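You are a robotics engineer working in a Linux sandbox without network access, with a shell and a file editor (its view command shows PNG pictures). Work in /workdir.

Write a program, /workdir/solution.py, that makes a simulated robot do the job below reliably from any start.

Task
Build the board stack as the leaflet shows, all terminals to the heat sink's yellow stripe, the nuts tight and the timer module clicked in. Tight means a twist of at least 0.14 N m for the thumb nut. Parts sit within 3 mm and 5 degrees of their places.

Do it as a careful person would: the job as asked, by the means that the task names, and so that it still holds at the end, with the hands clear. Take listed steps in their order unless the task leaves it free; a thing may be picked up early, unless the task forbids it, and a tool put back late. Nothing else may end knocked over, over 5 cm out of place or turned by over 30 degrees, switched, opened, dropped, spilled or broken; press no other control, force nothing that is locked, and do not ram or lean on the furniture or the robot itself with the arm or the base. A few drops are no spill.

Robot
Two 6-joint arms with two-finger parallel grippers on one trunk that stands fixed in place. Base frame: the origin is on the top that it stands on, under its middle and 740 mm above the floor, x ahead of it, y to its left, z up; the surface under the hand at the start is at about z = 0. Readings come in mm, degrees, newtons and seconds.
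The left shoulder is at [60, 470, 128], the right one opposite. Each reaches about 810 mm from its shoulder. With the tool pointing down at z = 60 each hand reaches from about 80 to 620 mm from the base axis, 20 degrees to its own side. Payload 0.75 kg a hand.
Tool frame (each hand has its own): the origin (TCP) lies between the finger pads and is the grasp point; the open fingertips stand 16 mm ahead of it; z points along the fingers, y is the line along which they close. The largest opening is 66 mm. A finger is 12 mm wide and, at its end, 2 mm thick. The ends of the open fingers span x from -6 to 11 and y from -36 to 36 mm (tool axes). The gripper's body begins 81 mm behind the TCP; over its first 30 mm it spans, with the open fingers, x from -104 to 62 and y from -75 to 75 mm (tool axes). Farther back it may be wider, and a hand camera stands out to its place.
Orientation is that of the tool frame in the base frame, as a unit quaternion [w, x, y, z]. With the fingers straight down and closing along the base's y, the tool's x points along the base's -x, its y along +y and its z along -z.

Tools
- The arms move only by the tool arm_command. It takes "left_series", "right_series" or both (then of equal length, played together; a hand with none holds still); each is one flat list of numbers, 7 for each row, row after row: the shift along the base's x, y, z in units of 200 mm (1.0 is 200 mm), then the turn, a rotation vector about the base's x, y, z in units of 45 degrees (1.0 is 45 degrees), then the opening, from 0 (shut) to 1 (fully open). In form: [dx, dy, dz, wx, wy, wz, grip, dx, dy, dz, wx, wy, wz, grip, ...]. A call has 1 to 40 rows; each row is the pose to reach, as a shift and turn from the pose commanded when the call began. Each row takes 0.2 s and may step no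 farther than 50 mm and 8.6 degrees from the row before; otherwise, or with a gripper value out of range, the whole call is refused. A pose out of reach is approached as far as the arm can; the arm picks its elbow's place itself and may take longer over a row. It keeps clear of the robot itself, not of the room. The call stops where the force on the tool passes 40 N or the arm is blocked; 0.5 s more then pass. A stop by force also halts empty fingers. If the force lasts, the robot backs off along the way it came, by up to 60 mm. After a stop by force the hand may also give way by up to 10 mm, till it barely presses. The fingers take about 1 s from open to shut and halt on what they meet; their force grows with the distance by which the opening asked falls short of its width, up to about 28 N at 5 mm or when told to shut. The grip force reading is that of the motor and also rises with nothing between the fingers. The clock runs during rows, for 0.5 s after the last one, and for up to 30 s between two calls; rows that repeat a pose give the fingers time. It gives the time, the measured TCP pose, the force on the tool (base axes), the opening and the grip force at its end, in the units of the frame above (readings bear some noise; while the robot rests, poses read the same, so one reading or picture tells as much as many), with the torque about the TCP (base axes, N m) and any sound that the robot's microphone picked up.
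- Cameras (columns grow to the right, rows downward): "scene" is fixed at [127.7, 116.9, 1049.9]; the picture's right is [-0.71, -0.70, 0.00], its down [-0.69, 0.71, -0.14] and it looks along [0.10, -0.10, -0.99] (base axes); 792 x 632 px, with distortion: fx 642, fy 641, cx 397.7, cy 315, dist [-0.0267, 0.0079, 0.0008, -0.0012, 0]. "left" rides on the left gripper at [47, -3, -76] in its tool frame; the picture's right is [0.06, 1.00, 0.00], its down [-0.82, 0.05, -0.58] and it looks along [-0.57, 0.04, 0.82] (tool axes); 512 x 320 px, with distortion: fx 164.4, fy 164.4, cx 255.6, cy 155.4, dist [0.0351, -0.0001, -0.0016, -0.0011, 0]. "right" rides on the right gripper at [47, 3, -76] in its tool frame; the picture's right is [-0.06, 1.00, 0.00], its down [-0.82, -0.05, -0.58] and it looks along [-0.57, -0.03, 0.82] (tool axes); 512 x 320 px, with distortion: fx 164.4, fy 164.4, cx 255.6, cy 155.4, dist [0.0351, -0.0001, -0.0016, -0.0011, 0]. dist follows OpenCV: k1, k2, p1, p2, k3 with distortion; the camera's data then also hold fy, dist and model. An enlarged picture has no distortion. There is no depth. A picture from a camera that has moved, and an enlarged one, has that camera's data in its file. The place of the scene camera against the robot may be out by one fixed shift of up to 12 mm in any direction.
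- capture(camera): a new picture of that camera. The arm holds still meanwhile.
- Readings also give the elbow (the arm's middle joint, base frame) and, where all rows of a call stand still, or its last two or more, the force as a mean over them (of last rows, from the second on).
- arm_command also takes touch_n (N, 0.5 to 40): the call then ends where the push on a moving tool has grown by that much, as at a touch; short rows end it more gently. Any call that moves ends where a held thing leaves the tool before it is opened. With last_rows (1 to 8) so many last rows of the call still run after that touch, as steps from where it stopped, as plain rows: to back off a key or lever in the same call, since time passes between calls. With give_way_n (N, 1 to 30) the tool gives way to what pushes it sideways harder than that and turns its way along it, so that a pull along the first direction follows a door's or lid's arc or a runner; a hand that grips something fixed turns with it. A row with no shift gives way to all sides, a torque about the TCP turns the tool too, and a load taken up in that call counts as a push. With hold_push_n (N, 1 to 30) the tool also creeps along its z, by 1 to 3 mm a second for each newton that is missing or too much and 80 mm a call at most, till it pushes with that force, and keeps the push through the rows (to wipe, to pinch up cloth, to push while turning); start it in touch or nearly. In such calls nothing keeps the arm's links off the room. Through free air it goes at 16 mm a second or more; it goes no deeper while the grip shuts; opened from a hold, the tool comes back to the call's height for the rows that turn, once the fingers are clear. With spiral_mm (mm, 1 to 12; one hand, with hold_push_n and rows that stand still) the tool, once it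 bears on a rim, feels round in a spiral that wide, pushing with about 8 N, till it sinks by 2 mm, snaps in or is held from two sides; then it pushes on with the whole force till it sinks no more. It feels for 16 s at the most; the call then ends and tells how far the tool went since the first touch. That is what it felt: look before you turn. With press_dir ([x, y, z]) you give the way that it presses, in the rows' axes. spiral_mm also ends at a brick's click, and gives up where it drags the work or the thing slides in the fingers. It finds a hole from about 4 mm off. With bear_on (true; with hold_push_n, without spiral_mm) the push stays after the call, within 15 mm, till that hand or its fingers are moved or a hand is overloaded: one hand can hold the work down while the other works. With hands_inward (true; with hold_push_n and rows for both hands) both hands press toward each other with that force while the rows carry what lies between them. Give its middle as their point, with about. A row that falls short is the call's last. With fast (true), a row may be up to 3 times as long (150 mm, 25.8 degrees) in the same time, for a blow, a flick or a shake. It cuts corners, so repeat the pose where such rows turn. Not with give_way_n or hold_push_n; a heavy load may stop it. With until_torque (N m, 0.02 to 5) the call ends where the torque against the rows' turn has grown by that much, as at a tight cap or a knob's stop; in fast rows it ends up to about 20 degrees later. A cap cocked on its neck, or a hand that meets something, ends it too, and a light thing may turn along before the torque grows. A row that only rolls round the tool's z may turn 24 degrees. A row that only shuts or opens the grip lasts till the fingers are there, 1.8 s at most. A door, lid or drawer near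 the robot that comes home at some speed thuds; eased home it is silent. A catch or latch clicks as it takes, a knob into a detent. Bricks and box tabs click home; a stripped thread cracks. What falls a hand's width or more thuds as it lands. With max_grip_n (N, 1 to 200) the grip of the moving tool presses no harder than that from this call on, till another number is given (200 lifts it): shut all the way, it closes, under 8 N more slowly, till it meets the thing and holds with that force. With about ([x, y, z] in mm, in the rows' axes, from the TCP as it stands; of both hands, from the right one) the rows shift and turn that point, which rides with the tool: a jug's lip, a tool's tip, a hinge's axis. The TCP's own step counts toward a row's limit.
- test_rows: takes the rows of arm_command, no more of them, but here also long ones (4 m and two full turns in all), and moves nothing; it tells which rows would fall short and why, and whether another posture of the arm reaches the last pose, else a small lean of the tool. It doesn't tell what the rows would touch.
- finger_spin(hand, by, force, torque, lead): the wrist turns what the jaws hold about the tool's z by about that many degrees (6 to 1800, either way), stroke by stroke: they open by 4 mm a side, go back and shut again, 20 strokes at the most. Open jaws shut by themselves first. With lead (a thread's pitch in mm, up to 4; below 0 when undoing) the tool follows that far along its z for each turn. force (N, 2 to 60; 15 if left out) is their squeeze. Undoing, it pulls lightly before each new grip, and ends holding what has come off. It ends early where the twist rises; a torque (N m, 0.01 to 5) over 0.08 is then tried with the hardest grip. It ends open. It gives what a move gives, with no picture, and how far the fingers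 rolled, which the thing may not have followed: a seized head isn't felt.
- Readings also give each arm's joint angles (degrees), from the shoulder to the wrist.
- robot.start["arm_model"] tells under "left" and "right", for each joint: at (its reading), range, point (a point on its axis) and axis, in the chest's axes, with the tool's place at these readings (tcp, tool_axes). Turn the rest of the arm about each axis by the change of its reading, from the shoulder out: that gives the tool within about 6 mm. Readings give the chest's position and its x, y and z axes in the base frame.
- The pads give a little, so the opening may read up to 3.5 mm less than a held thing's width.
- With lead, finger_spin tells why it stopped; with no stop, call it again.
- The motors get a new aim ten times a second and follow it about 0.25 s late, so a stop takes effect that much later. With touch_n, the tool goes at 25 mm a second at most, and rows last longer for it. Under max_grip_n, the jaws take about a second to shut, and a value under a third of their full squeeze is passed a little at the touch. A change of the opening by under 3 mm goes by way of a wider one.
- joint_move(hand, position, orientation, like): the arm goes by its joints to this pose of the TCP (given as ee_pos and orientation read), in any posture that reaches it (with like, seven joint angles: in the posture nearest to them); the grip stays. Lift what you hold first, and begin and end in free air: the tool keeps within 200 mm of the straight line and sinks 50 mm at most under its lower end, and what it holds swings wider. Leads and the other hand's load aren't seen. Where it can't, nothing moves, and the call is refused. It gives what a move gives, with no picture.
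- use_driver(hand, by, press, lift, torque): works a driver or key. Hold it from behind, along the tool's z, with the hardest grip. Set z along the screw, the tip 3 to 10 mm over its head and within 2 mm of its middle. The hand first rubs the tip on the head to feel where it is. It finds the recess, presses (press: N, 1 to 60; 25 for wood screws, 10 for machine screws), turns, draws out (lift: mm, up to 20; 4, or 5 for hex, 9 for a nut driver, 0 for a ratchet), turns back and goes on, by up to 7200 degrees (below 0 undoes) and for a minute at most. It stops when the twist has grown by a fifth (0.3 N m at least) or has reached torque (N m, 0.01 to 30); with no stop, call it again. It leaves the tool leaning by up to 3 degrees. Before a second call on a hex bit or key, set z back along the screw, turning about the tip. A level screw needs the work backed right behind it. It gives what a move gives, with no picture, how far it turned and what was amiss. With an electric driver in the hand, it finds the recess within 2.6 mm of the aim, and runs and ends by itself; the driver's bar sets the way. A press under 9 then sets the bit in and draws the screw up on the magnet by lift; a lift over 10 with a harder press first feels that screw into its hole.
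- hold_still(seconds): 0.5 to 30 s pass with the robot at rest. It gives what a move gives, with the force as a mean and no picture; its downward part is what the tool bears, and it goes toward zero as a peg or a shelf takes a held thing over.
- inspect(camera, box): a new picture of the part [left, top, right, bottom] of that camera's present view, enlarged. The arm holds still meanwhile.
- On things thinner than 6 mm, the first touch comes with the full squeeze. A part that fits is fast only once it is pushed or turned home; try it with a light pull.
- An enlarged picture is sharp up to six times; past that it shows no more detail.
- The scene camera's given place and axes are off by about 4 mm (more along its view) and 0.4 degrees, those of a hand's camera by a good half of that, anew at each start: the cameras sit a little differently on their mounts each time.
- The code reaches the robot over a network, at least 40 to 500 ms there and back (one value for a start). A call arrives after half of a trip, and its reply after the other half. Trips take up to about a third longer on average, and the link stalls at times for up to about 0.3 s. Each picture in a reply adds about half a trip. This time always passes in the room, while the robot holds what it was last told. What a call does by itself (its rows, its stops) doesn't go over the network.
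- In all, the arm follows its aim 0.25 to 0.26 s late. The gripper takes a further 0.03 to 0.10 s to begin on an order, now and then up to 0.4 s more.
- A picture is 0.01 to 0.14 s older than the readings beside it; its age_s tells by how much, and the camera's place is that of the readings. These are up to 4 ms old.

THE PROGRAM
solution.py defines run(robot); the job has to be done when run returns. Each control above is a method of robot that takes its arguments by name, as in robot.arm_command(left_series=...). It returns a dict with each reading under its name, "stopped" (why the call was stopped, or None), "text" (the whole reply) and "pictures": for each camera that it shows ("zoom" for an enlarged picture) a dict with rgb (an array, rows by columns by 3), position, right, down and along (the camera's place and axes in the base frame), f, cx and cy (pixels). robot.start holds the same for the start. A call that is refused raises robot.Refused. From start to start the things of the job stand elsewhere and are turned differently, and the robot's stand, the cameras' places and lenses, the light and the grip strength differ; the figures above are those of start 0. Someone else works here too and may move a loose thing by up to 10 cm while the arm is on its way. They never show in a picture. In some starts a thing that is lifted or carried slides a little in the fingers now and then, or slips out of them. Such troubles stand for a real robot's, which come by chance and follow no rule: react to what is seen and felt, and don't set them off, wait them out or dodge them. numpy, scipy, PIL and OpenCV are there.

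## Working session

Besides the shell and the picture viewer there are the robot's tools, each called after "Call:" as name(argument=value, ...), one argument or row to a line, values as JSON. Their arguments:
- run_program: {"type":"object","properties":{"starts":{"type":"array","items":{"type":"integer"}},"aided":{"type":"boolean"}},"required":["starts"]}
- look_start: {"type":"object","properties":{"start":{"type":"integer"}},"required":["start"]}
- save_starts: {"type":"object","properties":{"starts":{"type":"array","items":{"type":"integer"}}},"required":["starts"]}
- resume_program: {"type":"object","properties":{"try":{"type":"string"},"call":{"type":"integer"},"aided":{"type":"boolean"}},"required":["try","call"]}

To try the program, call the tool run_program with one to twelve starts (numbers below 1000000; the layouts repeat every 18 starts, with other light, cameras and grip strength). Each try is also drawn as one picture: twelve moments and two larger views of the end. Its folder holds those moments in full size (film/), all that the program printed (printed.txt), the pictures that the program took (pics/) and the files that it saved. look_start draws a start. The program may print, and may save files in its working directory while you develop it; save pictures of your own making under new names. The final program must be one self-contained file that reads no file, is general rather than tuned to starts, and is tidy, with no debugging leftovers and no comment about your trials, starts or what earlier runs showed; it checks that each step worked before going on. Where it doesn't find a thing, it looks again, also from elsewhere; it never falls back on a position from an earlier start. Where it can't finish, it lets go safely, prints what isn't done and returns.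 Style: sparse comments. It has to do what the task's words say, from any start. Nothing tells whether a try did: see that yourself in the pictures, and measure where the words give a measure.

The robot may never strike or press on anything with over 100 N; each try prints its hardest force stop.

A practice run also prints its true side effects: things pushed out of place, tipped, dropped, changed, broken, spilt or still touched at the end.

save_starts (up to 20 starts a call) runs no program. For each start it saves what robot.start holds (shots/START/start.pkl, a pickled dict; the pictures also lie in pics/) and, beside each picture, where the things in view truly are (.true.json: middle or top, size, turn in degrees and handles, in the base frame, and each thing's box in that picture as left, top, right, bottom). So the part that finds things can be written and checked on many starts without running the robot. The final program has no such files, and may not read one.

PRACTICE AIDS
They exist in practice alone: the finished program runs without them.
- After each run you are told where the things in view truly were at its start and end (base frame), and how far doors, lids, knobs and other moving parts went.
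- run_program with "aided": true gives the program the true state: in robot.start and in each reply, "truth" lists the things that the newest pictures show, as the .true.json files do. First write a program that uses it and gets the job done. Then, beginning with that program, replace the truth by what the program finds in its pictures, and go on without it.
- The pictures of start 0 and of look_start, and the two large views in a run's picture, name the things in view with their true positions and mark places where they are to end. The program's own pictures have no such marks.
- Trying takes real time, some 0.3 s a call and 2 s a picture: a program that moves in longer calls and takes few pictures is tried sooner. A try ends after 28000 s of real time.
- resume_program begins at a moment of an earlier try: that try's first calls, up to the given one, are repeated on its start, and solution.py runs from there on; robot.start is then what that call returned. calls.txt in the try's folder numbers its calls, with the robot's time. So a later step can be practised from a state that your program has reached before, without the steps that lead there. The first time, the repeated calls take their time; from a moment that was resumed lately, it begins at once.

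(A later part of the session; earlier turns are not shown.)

```bash
cd /workdir; cat src/0*.py src/10_math.py src/20_shape.py src/25_parts.py
```

```text
"""Builds the board stack: three boards, eight spacers, four thumb nuts and the timer module.

Lengths are in mm. A pose is a 4x4 matrix. Parts are located by fitting their edges in the
hand cameras' pictures; the same fits calibrate the arms as the job goes on.
"""
import contextlib
import functools
import itertools

import cv2
import numpy as np
from scipy.spatial import ConvexHull
from scipy.spatial.transform import Rotation

HANDS = ("left", "right")
SIDE = {"left": 1, "right": -1}
EX, EY, EZ = np.eye(3)
norm = np.linalg.norm


class Trouble(Exception):
    """A step did not work; it may at another try."""


class Mistake(Trouble):
    """A part is not where it was thought to be."""


class Slip(Trouble):
    """A part has left the fingers."""


class Lost(Exception):
    """The job cannot go on."""


# ---------------------------------------------------------------- geometry

def unit(v):
    v = np.asarray(v, float)
    return v / (norm(v, axis=-1, keepdims=True) + 1e-12)


def rot(v):
    return cv2.Rodrigues(np.asarray(v, float))[0]


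def rotvec(R):
    return Rotation.from_matrix(R).as_rotvec()


def turn(axis, degrees):
    return rot(np.asarray(axis) * np.radians(degrees))


def swing(a, b):
    """The least rotation that takes direction a to direction b."""
    c = np.cross(a, b)
    return rot(unit(c) * np.arctan2(norm(c), np.dot(a, b)))


def angle(a, b):
    return np.degrees(np.arccos(np.clip(unit(a) @ unit(b), -1, 1)))


def heading(v):
    return np.degrees(np.arctan2(v[1], v[0]))


def pose(p=(0, 0, 0), R=np.eye(3)):
    T = np.eye(4)
    T[:3, :3], T[:3, 3] = R, p
    return T


def inv(T):
    return pose(-T[:3, :3].T @ T[:3, 3], T[:3, :3].T)


def apply(T, X):
    return np.asarray(X, float) @ T[:3, :3].T + T[:3, 3]


def shifted(T, d):
    return pose(T[:3, 3] + d, T[:3, :3])


def nudged(T, x):
    return pose(T[:3, 3] + x[:3], rot(x[3:]) @ T[:3, :3])


def offset(A, B):
    """The shift and turn x for which nudged(B, x) is A."""
    return np.r_[A[:3, 3] - B[:3, 3], rotvec(A[:3, :3] @ B[:3, :3].T)]


def around(p, reach):
    """The corners of a box that reaches so far from p."""
    return np.asarray(p) + np.array(list(itertools.product((-1, 1), repeat=3))) * reach


DOWN = np.diag([-1.0, 1.0, -1.0])


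# ---------------------------------------------------------------- shapes

class Shape:
    """Boxes, upright cylinders and flat marks. Edges are sampled with an outward direction
    and a tone: 1 where the inside is brighter, -1 where darker, 0 where unknown. An edge
    with a facing counts only when it is seen from that side. Edges are sharp within slack."""

    def __init__(self, slack=0.3):
        self.slack = slack
        self.boxes, self.cylinders, self.wedges, self.sides, self.edges = [], [], [], [], []

    def add_edge(self, X, along, out, tone=0, facing=0):
        self.edges.append(np.c_[X, 0 * X + along, 0 * X + out, np.full(len(X), tone), 0 * X + facing])

    def line(self, a, b, out, n, tone=0, facing=0):
        a, b = np.array(a, float), np.array(b, float)
        self.add_edge(a + np.outer((np.arange(n) + 0.5) / n, b - a), unit(b - a), out, tone, facing)

    def rect(self, x, y, z, lx, ly, nx, ny, tone=0, far_only=False):
        centre, u, v = np.array([x, y, z]), EX * lx / 2, EY * ly / 2
        for side, span, n in ((v, u, nx), (-v, u, nx), (u, v, ny), (-u, v, ny)):
            self.line(centre + side - span, centre + side + span, unit(side), n, tone, -side * far_only)

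    def ring(self, x, y, z, r, n, tone=0):
        a = (np.arange(n) + 0.5) * 2 * np.pi / n
        out = np.c_[np.cos(a), np.sin(a), 0 * a]
        self.add_edge(out * r + (x, y, z), np.cross(EZ, out), out, tone)

    def box(self, x, y, z0, z1, lx, ly, n=0):
        self.boxes.append(((x - lx / 2, y - ly / 2, z0), (x + lx / 2, y + ly / 2, z1)))
        for sx, sy in itertools.product((-1, 1), repeat=2) if n else ():
            corner = x + sx * lx / 2, y + sy * ly / 2
            self.line((*corner, z0), (*corner, z1), (sx, sy, 0), n)

    def cylinder(self, x, y, z0, z1, r, n=0):
        self.cylinders.append((x, y, z0, z1, r))
        self.sides += [(x, y, z0 + (z1 - z0) * (i + 0.5) / n, r) for i in range(n)]

    def include(self, other, at):
        x, y, z = at
        self.boxes += [tuple(np.add(b, at)) for b in other.boxes]
        self.cylinders += [tuple(np.add(c, (x, y, z, z, 0))) for c in other.cylinders]
        self.sides += [tuple(np.add(s, (x, y, z, 0))) for s in other.sides]
        self.edges += [e + np.r_[at, np.zeros(10)] for e in other.edges]

    def samples(self, eye):
        """Rows of point, tangent, outward direction, tone and facing, as seen from eye."""
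        rows = list(self.edges)
        if self.sides:
            S = np.array(self.sides)
            d = (eye - S[:, :3]) * (1, 1, 0)
            c = np.minimum(S[:, 3] / (norm(d, axis=1) + 1e-9), 1)[:, None]
            for s in (-1, 1):
                out = unit(d) * c + s * np.cross(EZ, unit(d)) * np.sqrt(1 - c * c)
                rows.append(np.c_[S[:, :3] + out * S[:, 3:], np.tile(EZ, (len(S), 1)), out, np.zeros((len(S), 4))])
        return np.vstack(rows)

    def hides(self, X, eye, grow=-0.15):
        """Which of the points the solids hide from eye."""
        D = eye - X
        X, D = X.T.copy()[:, None], np.where(np.abs(D) < 1e-6, 1e-6, D).T.copy()[:, None]
        hidden = np.zeros(X.shape[2], bool)
        if self.boxes:
            low, high = np.array(self.boxes).transpose(1, 2, 0)[..., None]
            a, b = (low - grow - X) / D, (high + grow - X) / D
            hidden |= crosses(np.minimum(a, b).max(0), np.maximum(a, b).min(0)).any(0)
        if self.cylinders:
            x, y, z0, z1, r = np.array(self.cylinders).T[..., None]
            x, y = X[0] - x, X[1] - y
            dd, pd = D[0] ** 2 + D[1] ** 2, x * D[0] + y * D[1]
            root = np.sqrt(np.maximum(pd * pd - dd * (x * x + y * y - (r + grow) ** 2), 0))
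            a, b = (z0 - grow - X[2]) / D[2], (z1 + grow - X[2]) / D[2]
            hidden |= crosses(np.maximum((-pd - root) / dd, np.minimum(a, b)),
                              np.minimum((-pd + root) / dd, np.maximum(a, b))).any(0)
        for planes in self.wedges:
            rate = planes[:, :3] @ D[:, 0] + 1e-9
            t = (grow - planes[:, 3:] - planes[:, :3] @ X[:, 0]) / rate
            hidden |= crosses(np.where(rate < 0, t, 0).max(0), np.where(rate > 0, t, 1).min(0))
        return hidden

    def depth(self, X):
        """Distance of the points from the boxes and cylinders; negative inside."""
        X = np.asarray(X, float).T.copy()[:, None]
        outside = []
        if self.boxes:
            low, high = np.array(self.boxes).transpose(1, 2, 0)[..., None]
            outside.append(np.maximum(low - X, X - high))
        if self.cylinders:
            x, y, z0, z1, r = np.array(self.cylinders).T[..., None]
            outside.append(np.array([np.hypot(X[0] - x, X[1] - y) - r, np.maximum(z0 - X[2], X[2] - z1)]))
        depths = [(norm(np.maximum(d, 0), axis=0) + np.minimum(d.max(0), 0)).min(0) for d in outside]
        return np.min([np.full(X.shape[2], 1e6), *depths], 0)


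def crosses(enter, leave):
    return np.maximum(enter, 0) < np.minimum(leave, 1)


# The heat sink's frame lies on the table, x along it, the yellow stripe towards -y. A board's
# frame lies in its upper face, the terminals towards -y. Small parts have theirs in the middle.
STUDS = [(-63, 22), (-63, -22), (63, 22), (63, -22)]
SINK_TOP, STANDOFF_TOP, STUD_TOP = 23.5, 32.0, 94.0
PCB, SPACER_LENGTH, PITCH, TIGHT = 2.2, 24.0, 1.0, 0.14
FITTINGS_X, SOCKET_Y, SOCKET_TOP = (-32, 0, 32), 12.0, 7.0
FINGERTIP, FULL_OPENING = np.array([3.5, 0.0, 16.0]), 66.0
TIMER_SEAT = pose((0, SOCKET_Y, SOCKET_TOP + 8))
LEAFLET_LEAN = 31.5
BENCH_HALF = (600, 385)


def sink_shape():
    s = Shape()
    s.box(0, 0, 0, 3, 200, 110)
    s.rect(0, 0, 0.3, 200, 110, 24, 14, -1)
    s.rect(0, 0, 3, 200, 110, 24, 14, -1, far_only=True)
    s.box(0, 0, 3, SINK_TOP, 155.7, 73.5)
    s.rect(0, 0, SINK_TOP, 155.7, 73.5, 24, 12, 1)
    s.rect(0, -33.3, SINK_TOP, 99.7, 6.5, 16, 3)
    for x, y in STUDS:
        s.box(np.sign(x) * 74, np.sign(y) * 33, 3, 12, 28, 28)
        s.cylinder(x, y, SINK_TOP, STANDOFF_TOP, 5.5)
        s.cylinder(x, y, STANDOFF_TOP, STUD_TOP - 1, 2.8, 20)
    return s


def board_shape(fittings):
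    s = Shape()
    s.box(0, 0, -PCB, 0, 140, 58)
    s.rect(0, 0, 0, 140, 58, 22, 10, far_only=True)
    s.rect(0, 0, -PCB, 140, 58, 22, 10)
    s.rect(-21, -8.5, 0, 50.3, 5.7, 10, 2, 1)
    s.rect(25, -7.7, 1, 22, 7.5, 5, 2, -1)
    for x, y in STUDS:
        s.ring(x, y, 0, 6.05, 14, 1)
        s.ring(x, y, 0, 3.45, 10)
    for x in (-23.5, 23.5):
        s.box(x, -20.3, 0, 11.7, 41.2, 12.6)
        s.rect(x, -20.3, 11.7, 41.2, 12.6, 8, 3)
    for x, fitting in zip(FITTINGS_X, fittings):
        if fitting == "coil":
            s.cylinder(x, 12, 0, 15, 13)
        elif fitting == "relay":
            s.box(x, 12, 0, 15.7, 21.9, 21.9)
            s.rect(x, 12, 15.7, 21.9, 21.9, 5, 5, 1)
        else:
            s.box(x, SOCKET_Y, 0, SOCKET_TOP, 25, 19)
            s.rect(x, SOCKET_Y, SOCKET_TOP, 25, 19, 6, 5)
            s.rect(x, 4, SOCKET_TOP, 10.2, 2.9, 5, 2, 1)
    return s


def spacer_shape():
    s = Shape()
    s.cylinder(0, 0, -12, 12, 6.16, 12)
    for z in (-12, 12):
        s.ring(0, 0, z, 6.17, 28)
        s.ring(0, 0, z, 4.15, 16, -1)
    return s


def nut_shape():
    s = Shape(slack=0.9)
    s.cylinder(0, 0, -1.7, 7, 9.65, 6)
    s.cylinder(0, 0, -7, -1.7, 6, 3)
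    for z, r, n, tone in ((7, 9.65, 47, 0), (-1.7, 9.65, 47, 0), (-7, 6, 28, 0), (7, 3.3, 22, 0), (-7, 3.3, 22, 0)):
        s.ring(0, 0, z, r, n, tone)
    return s


def timer_shape():
    s = Shape(slack=0.7)
    s.box(0, 0, -7.7, 13.7, 25.8, 20.8, 7)
    s.rect(0, 0, 13.7, 25.8, 20.8, 12, 10)
    s.rect(0, 0, -7.7, 25.8, 20.8, 12, 10)
    s.rect(0, -8.95, 14.2, 10.2, 3.7, 8, 4)
    for x in (-5.1, 5.1):
        s.line((x, -10.8, -4), (x, -10.8, 14), (x, 0, 0), 6)
    s.box(0, 0, -14, -8, 17, 10)
    return s


def stud_tip_shape():
    s = Shape()
    s.cylinder(0, 0, -6.5, -1, 2.95, 8)
    s.ring(0, 0, -1, 2.95, 12)
    s.ring(0, 0, 0, 2.05, 30)
    return s


def fingertips_shape(gap):
    s = Shape()
    for side in (-1, 1):
        tip = FINGERTIP + side * (gap / 2 - 0.13) * EY
        near, far, inward = tip + 4.86 * EX, tip - 4.86 * EX, -side * EY
        s.line(far, near, inward, 12, -1)
        s.line(near + side * 2.23 * EY, near + (3.9, side * 11.26, -20), EZ, 14, -1)
        s.line(far, far + (-7.16, side * 1.98, -20), inward, 14, -1)
    return s


def finger_section(back):
    """A finger's middle and half width in x, and its inner and outer face, so far back from its tip."""
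    return FINGERTIP[0] - 0.08 * back, min(4.9 + 0.28 * back, 24), 0.1 * back, min(2.1 + 0.45 * back, 27)


def fingers_shape(gap):
    s = Shape()
    sections = [(16 - back, *finger_section(back)) for back in (0, 55, 80)]
    for side in (-1, 1):
        corners = [(x + dx, side * (gap / 2 + y), z) for z, x, half, *faces in sections for dx in (-half, half) for y in faces]
        s.wedges.append(np.unique(ConvexHull(corners).equations.round(4), axis=0))
    s.box(0, 0, -110, -70, 60, 150)
    return s


@functools.cache
def gripper_balls(gap):
    """Rows of x, y, z and radius that cover the gripper."""
    balls = [(53, 0, -79, 15), (35, 0, -84, 9), (-50, 0, -135, 16)]
    for back in (1.2, 3.5, 6.5, 10, 15, 21, 28, 36, 45, 55, 66):
        x, half, inner, outer = finger_section(back)
        r = (outer - inner) / 2
        for side, across in itertools.product((-1, 1), (-1, 0, 1)):
            balls.append((x + across * (half - 0.7 * r), side * (gap / 2 + inner + r), 16 - back, r))
    balls += [(x, y, -97, 18) for x in (-10, 12) for y in range(-63, 64, 18)]
    balls += [(x, y, z, 21) for x, z in ((-80, -135), (-97, -124)) for y in (-10, 10)]
    balls += [(0, 0, z, 38) for z in (-135, -170, -205)]
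    return np.array(balls, float)


def leaflet_shape():
    """The sheet, in a frame at the middle of its foot with z up the page."""
    s = Shape()
    s.box(5, 0, 0, 300, 10, 424)
    return s


def stands_shape(shoulders):
    """The trunk, which leans back, and the arms' stands with the room that the robot keeps round them."""
    s = Shape()
    s.cylinder(0, 0, 0, 56, 54)
    s.cylinder(0, 0, 56, 100, 39)
    for z in range(100, 500, 40):
        s.cylinder(20 - 0.35 * z, 0, z, z + 40, 25 + z / 40)
    for x, y, _ in shoulders:
        s.cylinder(x, y, 0, 22, 100)
        s.cylinder(x, y, 22, 200, 66)
        s.cylinder(x, y, 80, 150, 95)
        s.box(x - 140, y, 0, 70, 130, 130)
    return s


def wall_shape():
    """The wall behind the bench, to whose middle the heat sink's nest is screwed."""
    s = Shape()
    s.box(0, BENCH_HALF[1] + 200, 0, 1000, 2000, 400)
    return s


class Kind:
    """A sort of part: its box from low to high, the point where the pads take it, its widths
    along x and y at that point, and the room that the open fingers leave round it."""

    def __init__(self, name, shape, low, high, grip, widths, room, fittings=()):
        self.name, self.shape, self.widths, self.room, self.fittings = name, shape, widths, room, fittings
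        self.grip, self.foot, self.top = np.array(grip, float), -low[2], high[2]
        self.is_board, self.is_round = bool(fittings), widths[0] == widths[1]
        self.spins = range(0, 360, 15 if self.is_round else 180 if self.is_board else 90)
        grid = np.array(list(itertools.product(*(np.linspace(a, b, 2 + int((b - a) / 12))
                                                 for a, b in zip(low, high)))))
        if self.is_round:
            grid = np.array([turn(EZ, a) @ (high[0], 0, z) for a in range(0, 360, 30) for z in (low[2], high[2])])
        self.hull, self.radius = grid, norm(grid, axis=1).max()

    def width(self, direction):
        return self.widths[int(abs(direction[1]) > abs(direction[0]))]


def board_kind(name, fittings, far_face, height):
    return Kind(name, board_shape(fittings), (-70, -29, -PCB), (70, 29, 16),
                (0, (far_face - 26.6) / 2, height), (140, far_face + 26.6), 18, fittings)


SINK, STUD_TIP, LEAFLET, WALL = sink_shape(), stud_tip_shape(), leaflet_shape(), wall_shape()
TAN = board_kind("tan board", ("coil", "coil", "coil"), 25, 9.0)
GREEN = board_kind("green board", ("coil", "relay", "coil"), 23, 9.0)
BLUE = board_kind("blue board", ("relay", "socket", "relay"), 21.5, 7.0)
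SPACER = Kind("spacer", spacer_shape(), (-6, -6, -12), (6, 6, 12), (0, 0, 4), (12, 12), 16)
NUT = Kind("thumb nut", nut_shape(), (-10, -10, -7), (10, 10, 7), (0, 0, 4), (20, 20), 14)
TIMER = Kind("timer module", timer_shape(), (-13, -10.5, -14), (13, 10.5, 14), (0, 0, 5), (26, 21), 20)


class Part:
    def __init__(self, kind, T):
        self.kind, self.T, self.home = kind, T, T
        self.fitted, self.failures, self.bad_holds = False, 0, []

    @property
    def p(self):
        return self.T[:3, 3]

    def covers(self, other):
        """Whether the other part would lie inside this one."""
        return self.kind.shape.depth(apply(inv(self.T), [other.p]))[0] < 5

    def hides(self, p, view):
        """Whether the part is on the view's line of sight through p."""
        eye, beyond = apply(inv(self.T), [view.T[:3, 3], view.at_height(view.project(p), -5)])
        return self.kind.shape.hides(beyond[None], eye, 3)[0]

cat: 'src/0*.py': No such file or directory
```

```bash
cd /workdir; cat src/30_view.py src/35_spot.py
```

```text
# ---------------------------------------------------------------- pictures

def camera_pose(picture):
    R = np.array([picture["right"], picture["down"], picture["along"]]).T
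    return pose(picture["position"], Rotation.from_matrix(R).as_matrix())


def pick_pixels(image, uv):
    uv = uv.astype(np.float32)
    return cv2.remap(image, uv[..., 0], uv[..., 1], cv2.INTER_LINEAR, borderMode=cv2.BORDER_REPLICATE)


class View:
    """An undistorted picture, the camera's pose T and the things known to stand in the way."""

    def __init__(self, picture, T, blockers=()):
        self.picture, self.rgb = picture, np.asarray(picture["rgb"])
        self.f, self.centre = picture["f"], np.array([picture["cx"], picture["cy"]])
        self.T, self.blockers = T, list(blockers)
        self.size = np.array(self.rgb.shape[1::-1])
        level = cv2.GaussianBlur(self.rgb.astype(np.float32), (0, 0), 0.8) / 120
        grey = level.mean(2, keepdims=True)
        self.tones = np.dstack([grey, 1.5 * (level - grey)])

    @staticmethod
    def pixels(picture, T, X):
        P = apply(inv(T), X)
        return P[..., :2] / np.maximum(P[..., 2:], 1) * picture["f"] + (picture["cx"], picture["cy"])

    def project(self, X):
        return self.pixels(self.picture, self.T, X)

    def rays(self, uv):
        xy = (np.asarray(uv, float) - self.centre) / self.f
        return unit(np.concatenate([xy, np.ones_like(xy[..., :1])], -1) @ self.T[:3, :3].T)

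    def at_height(self, uv, z):
        d = self.rays(uv)
        return self.T[:3, 3] + d * (z - self.T[2, 3]) / np.minimum(d[..., 2:], -1e-3)

    def scale(self, p):
        """Pixels to the mm at p."""
        return self.f / max(apply(inv(self.T), p)[2], 1)

    def shows(self, X, margin=3):
        X = np.atleast_2d(X)
        uv = self.project(X)
        seen = ((uv > margin) & (uv < self.size - 1 - margin)).all(1)
        for shape, T, grow in self.blockers:
            seen[seen] = ~shape.hides(apply(inv(T), X[seen]), apply(inv(T), self.T[:3, 3]), grow)
        return seen

    def outline(self, shape, T):
        """The visible edge samples: their numbers, points, pixels, outward normals and tones."""
        eye = apply(inv(T), self.T[:3, 3])
        S = shape.samples(eye)
        facing = ((eye - S[:, :3]) * S[:, 10:]).sum(1) >= 0
        index = np.flatnonzero(facing & self.shows(apply(T, S[:, :3])))
        index = index[~shape.hides(S[index, :3], eye)]
        S = S[index]
        X = apply(T, S[:, :3])
        uv = self.project(X)
        normal = unit(self.project(X + 0.01 * S[:, 3:6] @ T[:3, :3].T) - uv)[:, ::-1] * (1, -1)
        out = self.project(X + 0.01 * S[:, 6:9] @ T[:3, :3].T) - uv
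        normal *= np.where((normal * out).sum(1) < 0, -1, 1)[:, None]
        return index, X, uv, normal, S[:, 9]

    def contrast(self, uv, normal, tone, half=1.0):
        """Strength of an edge across the normals at the pixels uv[sample, candidate]."""
        n = half * normal[:, None]
        step = pick_pixels(self.tones, uv - n) - pick_pixels(self.tones, uv + n)
        return norm(step, axis=2) * (step[..., 0] * tone[:, None] >= 0)

    def find_edges(self, uv, normal, tone, reach):
        """For each sample, how far along its normal the likeliest edge lies, and its strength."""
        s = np.arange(-np.ceil(reach) - 1, np.ceil(reach) + 1.1, 0.5)
        g = self.contrast(uv[:, None] + s[:, None] * normal[:, None], normal, tone)
        peak = (g[:, 1:-1] >= g[:, :-2]) & (g[:, 1:-1] > g[:, 2:]) & (g[:, 1:-1] > 0.025)
        score = peak * g[:, 1:-1] / (g[:, 1:-1] + 0.1) * np.exp(-0.7 * (s[1:-1] / reach) ** 2)
        i, k = np.arange(len(uv)), score.argmax(1) + 1
        a, b, c = g[i, k - 1], g[i, k], g[i, k + 1]
        fine = np.clip(0.25 * (a - c) / np.minimum(a - 2 * b + c, -1e-9), -0.25, 0.25)
        return s[k] + fine, b * peak[i, k - 1]

    def slide(self, shape, T, reach):
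        """T shifted across the view, by up to reach mm, to where the outline matches best."""
        _, X, uv, normal, tone = self.outline(shape, T)
        if len(X) < 8:
            return T
        scale = self.f / apply(inv(self.T), X)[:, 2]
        step = max(1.5 / np.median(scale), reach / 16)
        g = np.arange(-reach, reach + step / 2, step)
        moves = np.stack(np.meshgrid(g, g), -1).reshape(-1, 2)
        at = uv[:, None] + scale[:, None, None] * moves
        half = max(1.0, 0.7 * step * np.median(scale))
        across = self.contrast(at, normal, tone, half)
        along = self.contrast(at, normal[:, ::-1] * (1, -1), 0 * tone, half)
        g = np.maximum(across - along, 0)
        score = (g / (g + 0.1)).mean(0) * (1 - 0.08 * (moves ** 2).sum(1) / reach ** 2)
        return shifted(T, self.T[:3, :2] @ moves[score.argmax()])


class Fit:
    """A shape's pose fitted to its edges in some views.

    spread is how far the pose may lie from the guess: three shifts (mm) and three turns
    (degrees), along the given axes. share is the part of the outline that found an edge."""

    def __init__(self, views, shape, guess, spread, reach=2.0, start=None, axes=np.eye(3)):
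        self.T = guess if start is None else start
        weight = np.kron(np.eye(2), axes.T) / np.r_[spread[:3], np.radians(spread[3:])][:, None]
        prior = weight.T @ weight
        self.info, self.share, self.count = prior, 0.0, 0
        for fraction in (1, 0.7, 0.5, 0.3, 0.2, 0.1, 0, 0):
            rows = [r for r in (self.match(v, shape, reach * fraction) for v in views) if r]
            if not rows:
                return
            J, miss, strength, window = (np.concatenate(c) for c in zip(*rows))
            pull, x = offset(guess, self.T), np.zeros(6)
            for _ in range(4):
                left = miss - J @ x
                w = strength / (strength + 0.08) / (1 + (left / (0.3 * window)) ** 2) ** 2 / (0.45 * window) ** 2
                self.info = J.T @ (w[:, None] * J) + prior
                x = np.linalg.solve(self.info, J.T @ (w * miss) + prior @ pull)
            self.T = nudged(self.T, x)
        good = (strength > 0.035) & (np.abs(miss - J @ x) < 0.45 * window)
        self.count, self.share = int(good.sum()), float(good.mean())

    def match(self, view, shape, reach):
        _, X, uv, normal, tone = view.outline(shape, self.T)
        if len(X) < 6:
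            return None
        P = apply(inv(view.T), X)
        window = max(2.2, max(reach, shape.slack) * view.f / np.median(P[:, 2]))
        miss, strength = view.find_edges(uv, normal, tone, window)
        g = np.c_[normal, -(normal * P[:, :2]).sum(1) / P[:, 2]] * view.f / P[:, 2:] @ view.T[:3, :3].T
        return np.c_[g, np.cross(X - self.T[:3, 3], g)], miss, strength, np.full(len(X), window)

# ---------------------------------------------------------------- finding things

def straightened(picture):
    K = np.array([[picture["f"], 0, picture["cx"]], [0, picture["f"], picture["cy"]], [0, 0, 1]])
    lens = K.copy()
    lens[1, 1] = picture.get("fy", picture["f"])
    dist = np.array(picture.get("dist", np.zeros(5)), float)
    return {**picture, "rgb": cv2.undistort(np.asarray(picture["rgb"]), lens, dist, None, K)}


def grid_points(xs, ys, z=0.0):
    return np.stack(np.meshgrid(xs, ys, [z]), -1).reshape(-1, 3).astype(float)


CELL, PATCH = 4, 170
TABLE = grid_points(np.arange(-140, 660, CELL), np.arange(-600, 600, CELL))


@functools.cache
def board_pattern(kind, yaw):
    """Kernels that weigh a plan view for the board's bare ends, terminals and fittings."""
    def kernel(*patches):
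        X = np.vstack([grid_points(np.arange(x - w, x + w + 1), np.arange(y - h, y + h + 1)) for x, y, w, h in patches])
        X = X @ turn(EZ, yaw).T
        return (np.histogram2d(X[:, 1], X[:, 0], [np.arange(-25.5, 26) * CELL] * 2)[0] / len(X)).astype(np.float32)

    rim = kernel((-84, 0, 5, 25), (84, 0, 5, 25), (0, 42, 60, 4), (0, -44, 60, 4))
    pattern = [(kind, kernel((-59, 0, 9, 24), (59, 0, 9, 24)) - rim), ("terminals", kernel((0, -20, 42, 5)) - rim)]
    return pattern + [(name, kernel(*[(x, 12, 9, 9) for x, f in zip(FITTINGS_X, kind.fittings) if f == name]) - rim)
                      for name in ("coil", "relay") if name in kind.fittings]


def table_colour(views):
    """The commonest light, greyish colour where the views meet the table."""
    X = grid_points(np.arange(40, 420, 6), np.arange(-420, 420, 6))
    rgb = np.vstack([v.rgb[tuple(v.project(X[v.shows(X)]).astype(int).T[::-1])] for v in views]) + 1.0
    hue = np.log(rgb[:, ::2] / rgb[:, 1:2])
    keep = (rgb[:, 1] > 0.6 * np.percentile(rgb[:, 1], 90)) & (np.abs(hue) < 0.35).all(1)
    rgb, hue = rgb[keep], hue[keep]
    centre = np.median(hue[hue[:, 0] <= np.percentile(hue[:, 0], 60)], 0)
    for _ in range(4):
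        near = norm(hue - centre, axis=1) < 0.05
        centre = hue[near].mean(0)
    return np.median(rgb[near], 0)


class Blob:
    """A patch of a mask: its middle at a given height, and its size (mm) across the view."""

    def __init__(self, view, pixels, z):
        self.pixels = pixels
        self.p = view.at_height(pixels.mean(0), z)
        ray = self.p - view.T[:3, 3]
        flat = (view.rays(pixels) * norm(ray) @ swing(EZ, unit(ray) + 1e-6))[:, :2]
        self.area = len(pixels) / view.scale(self.p) ** 2 * (unit(ray) @ view.T[:3, 2])
        self.width, self.length = np.sort(cv2.minAreaRect(flat.astype(np.float32))[1]) + 1 / view.scale(self.p)
        centre, (u, v), yaw = cv2.minAreaRect(view.at_height(pixels, z)[:, :2].astype(np.float32))
        self.footprint = pose([*centre, z], turn(EZ, yaw + 90 * (u < v)))
        self.span = max(u, v), min(u, v)
        self.whole = (pixels.min(0) > 0).all() and (pixels.max(0) < view.size - 1).all()


class Colours:
    """A view's colours against the table's: red and blue as log ratios to green, and lightness."""

    def __init__(self, view, table):
        self.view = view
        level = np.log((cv2.GaussianBlur(view.rgb.astype(np.float32), (0, 0), 0.6) / table + 0.04) / 1.04)
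        level = level.astype(np.float32)
        self.red, self.blue = level[..., 0] - level[..., 1], level[..., 2] - level[..., 1]
        self.light = level.max(2)
        self.grain = float(np.clip(view.scale(view.at_height(view.size / 2, 0)), 0.4, 12))
        red, blue, light = self.red, self.blue, self.light
        self.bare = (np.abs(red) < 0.05) & (np.abs(blue) < 0.1) & (light > -0.5)
        self.dark = (light < -0.55) & (np.hypot(red, blue) < 0.22)
        self.yellow = (blue < -0.55) & (red > 0.05) & (red < 0.42) & (light > -0.25)
        self.gleam = light - self.background(light)
        self.pale = (red - self.background(red) > 0.035) & (red < 0.17) & (np.abs(blue + 0.04) < 0.12) & (self.gleam > -0.15)

    def background(self, channel):
        size = (int(70 * self.grain) | 1,) * 2
        weight = self.bare.astype(np.float32)
        return cv2.blur(channel * weight, size) / (cv2.blur(weight, size) + 0.01)

    def share(self, mask, X):
        """Which of the points show the mask; nan where they are out of sight."""
        seen = self.view.shows(X)
        out = np.full(len(X), np.nan)
        out[seen] = mask[tuple(np.round(self.view.project(X[seen])).astype(int).T[::-1])]
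        return out

    def blobs(self, mask, z, close=0.0, least=20):
        mask = mask.astype(np.uint8)
        for operation, mm in ((cv2.MORPH_OPEN, 0.8), (cv2.MORPH_CLOSE, close)):
            k = int(mm * self.grain) | 1
            mask = cv2.morphologyEx(mask, operation, cv2.getStructuringElement(cv2.MORPH_ELLIPSE, (k, k)))
        count, labels, stats, _ = cv2.connectedComponentsWithStats(mask)
        return [Blob(self.view, np.argwhere(labels == i)[:, ::-1], z) for i in range(1, count)
                if stats[i, cv2.CC_STAT_AREA] > max(6, 0.3 * least * self.grain ** 2)]

    def on_colour(self, blob):
        """Whether the blob is ringed by strong colour, as print on a thing is."""
        ways = np.array([turn(EZ, a)[:2, 0] for a in range(0, 360, 15)])
        ring = blob.pixels[(blob.pixels @ ways.T).argmax(0)] + ways * (1 + self.view.scale(blob.p))
        return (pick_pixels(np.hypot(self.red, self.blue), ring[None]) > 0.2).mean() > 0.5

    def stripes(self):
        return [b.footprint for b in self.blobs(self.yellow | (self.blue < -0.3) & (self.red > 0.05) & (self.light > -0.1), SINK_TOP, 7)
                if 60 < b.span[0] < 125 and b.span[1] < 20]

    def boards(self, possible):
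        """Where each board's pattern of colours fits best, with how well it does."""
        red, blue, light = self.red, self.blue, self.light
        green = (red < -0.12) & (blue < -0.12) & (light > -1.2)
        masks = {TAN: ((red > 0.11) & (red < 0.36) & (blue < -0.1) & (blue > -0.55) & (light > -0.6), 8),
                 GREEN: (green, 8), BLUE: ((blue > 0.2) & (red < 0) & (light > -0.5), 10), "terminals": (green, 16),
                 "coil": ((red > 0.16) & (light < -0.1), 19), "relay": ((red > 0.03) & (red < 0.2) & (blue < -0.05) & (light > -0.3), 21)}
        seen = TABLE[self.view.shows(TABLE + 10 * EZ)]
        if not len(seen):
            return []
        xs, ys = (np.arange(a - 20, b + 21, CELL) for a, b in zip(seen.min(0)[:2], seen.max(0)[:2]))
        X = grid_points(xs, ys)
        layers = {name: np.nan_to_num(self.share(mask, X + z * EZ)).reshape(len(ys), -1).astype(np.float32)
                  for name, (mask, z) in masks.items()}
        allowed, found = possible(X + 10 * EZ), []
        for kind in (TAN, GREEN, BLUE):
            if min(layers[kind].sum(), layers["terminals"].sum()) < 12:
                continue
            scores = []
            for yaw in range(0, 360, 10):
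                ends, terminals, *fittings = (np.maximum(cv2.filter2D(layers[name], -1, kernel, borderType=0), 0)
                                              for name, kernel in board_pattern(kind, yaw))
                scores.append(((ends + 0.02) * terminals * np.mean(fittings, 0)).ravel() ** (1 / 3) * allowed)
            yaw, at = np.unravel_index(np.argmax(scores), np.shape(scores))
            found.append((scores[yaw][at], Part(kind, pose(X[at] + 9 * EZ, turn(EZ, 10 * yaw)))))
        return sorted(found, key=lambda f: -f[0])

    def parts(self, possible):
        """Rough guesses at the parts in view, at places that possible(points) allows."""
        red, blue, light = self.red, self.blue, self.light
        found, covered = [], np.zeros(red.shape, np.uint8)
        for score, part in self.boards(possible):
            if score > 0.3 and all(norm(part.p - other.p) > 55 for other in found):
                found.append(part)
                hull = self.view.project(apply(part.T, part.kind.hull * (1.05, 1.1, 1)))
                cv2.fillConvexPoly(covered, cv2.convexHull(hull.astype(np.int32)), 1)
        brass = (blue < -0.36) & (red > 0.1) & (red < 0.45) & (light > -0.95)
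        for kind, mask, area, length, width in ((TIMER, (red > 0.47) & (light > -0.45), (260, 1150), 48, 15),
                                                (NUT, brass, (130, 520), 31, 11),
                                                (SPACER, self.pale, (45, 430), 36, 7)):
            for b in self.blobs(mask, kind.foot + 2, 5 if kind is SPACER else 1.5, area[0]):
                u, v = b.pixels.T
                if not (area[0] < b.area < area[1] and b.length < length and b.width > width and b.whole):
                    continue
                if covered[v, u].mean() > 0.6 or not possible(b.p[None])[0]:
                    continue
                if kind is SPACER and (np.percentile(self.gleam[v, u], 90) < 0.1 or self.on_colour(b)):
                    continue
                found.append(Part(kind, pose(b.p)))
                cv2.fillConvexPoly(covered, cv2.convexHull(b.pixels.astype(np.int32)), 1)
        return found


def fit_sink(view, guess, doubt):
    """The best fit of the heat sink within about doubt mm of the guess."""
    spread, fits = np.repeat((doubt, doubt / 6), 3), []
    for up, x, y, z in sorted(itertools.product((0, -1, 1), repeat=4), key=norm)[:int(1.6 * doubt)]:
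        start = nudged(guess, np.array([0, 0, up / 4, x / 700, y / 700, z / 600]) * doubt)
        fit = Fit([view], SINK, guess, spread, 1 + doubt / 10, view.slide(SINK, start, 1.3 * doubt))
        fits.append(Fit([view], SINK, guess, 5 * spread, 1 + doubt / 30, fit.T))
        if fits[-1].share > 0.8:
            break
    return max(fits, key=lambda f: f.share)


def find_sink(colours):
    """The heat sink's pose, by the best fit to a yellow stripe in view, or None."""
    guesses = [stripe @ pose(R=turn(EZ, flip)) @ pose((0, 33.3, -SINK_TOP))
               for stripe in colours.stripes() for flip in (0, 180)]
    fit = max((fit_sink(colours.view, guess, 15) for guess in guesses), key=lambda f: f.count, default=None)
    if fit and fit.share > 0.55:
        return pose(colours.view.at_height(colours.view.project(fit.T[:3, 3]), 0), turn(EZ, heading(fit.T[:3, 0])))
    return None


def find_leaflet(all_colours, sink):
    """The pose of the leaflet: where a sheet's outline best parts pale from not pale."""
    lean = turn(EY, LEAFLET_LEAN)
    along, up = np.linspace(-200, 200, 21), np.linspace(10, 110, 6)
    inside = np.array([(0, y, 9) for y in along] + [(0, s * 202, z) for z in up for s in (-1, 1)]) @ lean.T
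    outside = inside + np.array([(-14, 0, -8)] * len(along) + [(0, s * 20, 0) for _ in up for s in (-1, 1)])
    sheets = [c.pale & (c.light > 0.05) for c in all_colours]

    def best(middle, reach, step, yaws):
        feet = middle + grid_points(*[np.arange(-reach, reach + 1, step)] * 2)
        scores = np.zeros((len(yaws), len(feet)))
        for (i, yaw), (c, sheet) in itertools.product(enumerate(yaws), zip(all_colours, sheets)):
            a, b = (c.share(sheet, (feet[:, None] + X @ turn(EZ, yaw).T).reshape(-1, 3)) for X in (inside, outside))
            scores[i] += np.nan_to_num(a - b).reshape(len(feet), -1).sum(1)
        i, k = np.nonzero(scores >= scores.max() - 1)
        return feet[k].mean(0), yaws[i].mean()

    foot, yaw = best(sink[:3, 3] + 200 * EX, 130, 13, np.arange(-15, 16, 5))
    foot, yaw = best(foot, 12, 4, yaw + np.arange(-4, 5, 2))
    return pose(foot, turn(EZ, yaw) @ lean)


def resting_poses(kind, guess):
    """Groups of ways that a part may lie at a rough guess, the likely ones first."""
    def turned(R, z, yaws):
        return [pose((*guess[:2, 3], z), turn(EZ, yaw) @ R) for yaw in yaws]

    if kind.is_board:
        tilts = [(EZ, 0, 2), (EZ, 0, 16)] + [(a, s * d, 11) for a, d in ((EX, 17), (EY, 8), (EX + EY, 8), (EX - EY, 8))
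                                             for s in (-1, 1)]
        return [[T for axis, tilt, z in tilts for T in turned(turn(axis, tilt), z, [heading(guess[:3, 0]) + yaw])]
                for yaw in (0, 7, -7, 180)] + [
            [T for axis, tilt in ((EX, 30), (EY, 15), (EY, 25), (EX + EY, 15), (EX - EY, 15)) for s in (-1, 1)
             for T in turned(turn(axis, s * tilt), 28, [heading(guess[:3, 0])])]]
    if kind is SPACER:
        return [turned(np.eye(3), 12, [0]) + turned(np.eye(3), 18, [0]),
                [T for z in (6, 12) for T in turned(turn(EY, 90), z, range(0, 180, 20))]]
    if kind is NUT:
        return [turned(np.eye(3), 9, [0]) + turned(turn(EY, 180), 9, [0]),
                [T for tilt in (50, 90) for T in turned(turn(EY, tilt), 10, range(0, 360, 24))]]
    sides = ((EX, 90, 10.5), (EX, -90, 10.5), (EY, 90, 13), (EY, -90, 13), (EX, 180, 14))
    return [turned(np.eye(3), 14, range(0, 360, 20)),
            [T for axis, tilt, z in sides for T in turned(turn(axis, tilt), z, range(0, 360, 30))]]


def mark_shows(colours, T):
    """Whether the timer's yellow mark is where this pose puts it."""
    X = np.array([(x, -9, 14.2) for x in (-3, 0, 3)] + [(x, -11, z) for x in (-2, 2) for z in (-2, 4, 10)])
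    eye = apply(inv(T), colours.view.T[:3, 3])
    X = X[(unit(eye - X) * ([EZ] * 3 + [-EY] * 6)).sum(1) > 0.25]
    seen = colours.share((colours.blue < -0.5) & (colours.red < 0.45), apply(T, X)) if len(X) else np.zeros(0)
    if np.isfinite(seen).any():
        return np.nanmean(seen) > 0.6
    return np.nansum(colours.share(colours.yellow, apply(T, TIMER.hull * 0.8))) < 2


def fit_part(colours, kind, guess):
    """The best fit of a resting part near a rough guess, or None."""
    view, best = colours.view, None
    spread, reaches = ((15, 15, 10, 12, 12, 10), [5]) if kind.is_board else ((8, 8, 4, 1, 1, 20), [2, 0.6])
    for poses in resting_poses(kind, guess):
        for T in poses:
            T = pose(view.at_height(view.project(guess[:3, 3]), T[2, 3]), T[:3, :3])
            start = view.slide(kind.shape, T, 9)
            for reach in reaches:
                fit = Fit([view], kind.shape, T, spread, reach, start)
                if fit.share > 0.4:
                    fit = Fit([view], kind.shape, T, spread, reach / 2, fit.T)
                if (best and fit.share <= best.share) or apply(fit.T, kind.hull)[:, 2].min() < -3 - 6 * (kind is not SPACER):
                    continue
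                if kind is not TIMER or mark_shows(colours, fit.T):
                    best = fit
        if best and best.share > 0.75:
            break
    return best if best and best.share > 0.55 and best.count > 25 else None


def refit(view, kind, T, doubt, tilt=2.0):
    """The fit of a part that should be at T, within doubt mm and tilt degrees."""
    fits = [Fit([view], kind.shape, T, [doubt] * 3 + [tilt, tilt, 4], reach, start)
            for start in (T, view.slide(kind.shape, T, 1.5 * doubt)) for reach in (0.7, 2)]
    return max(fits, key=lambda f: f.share)
```

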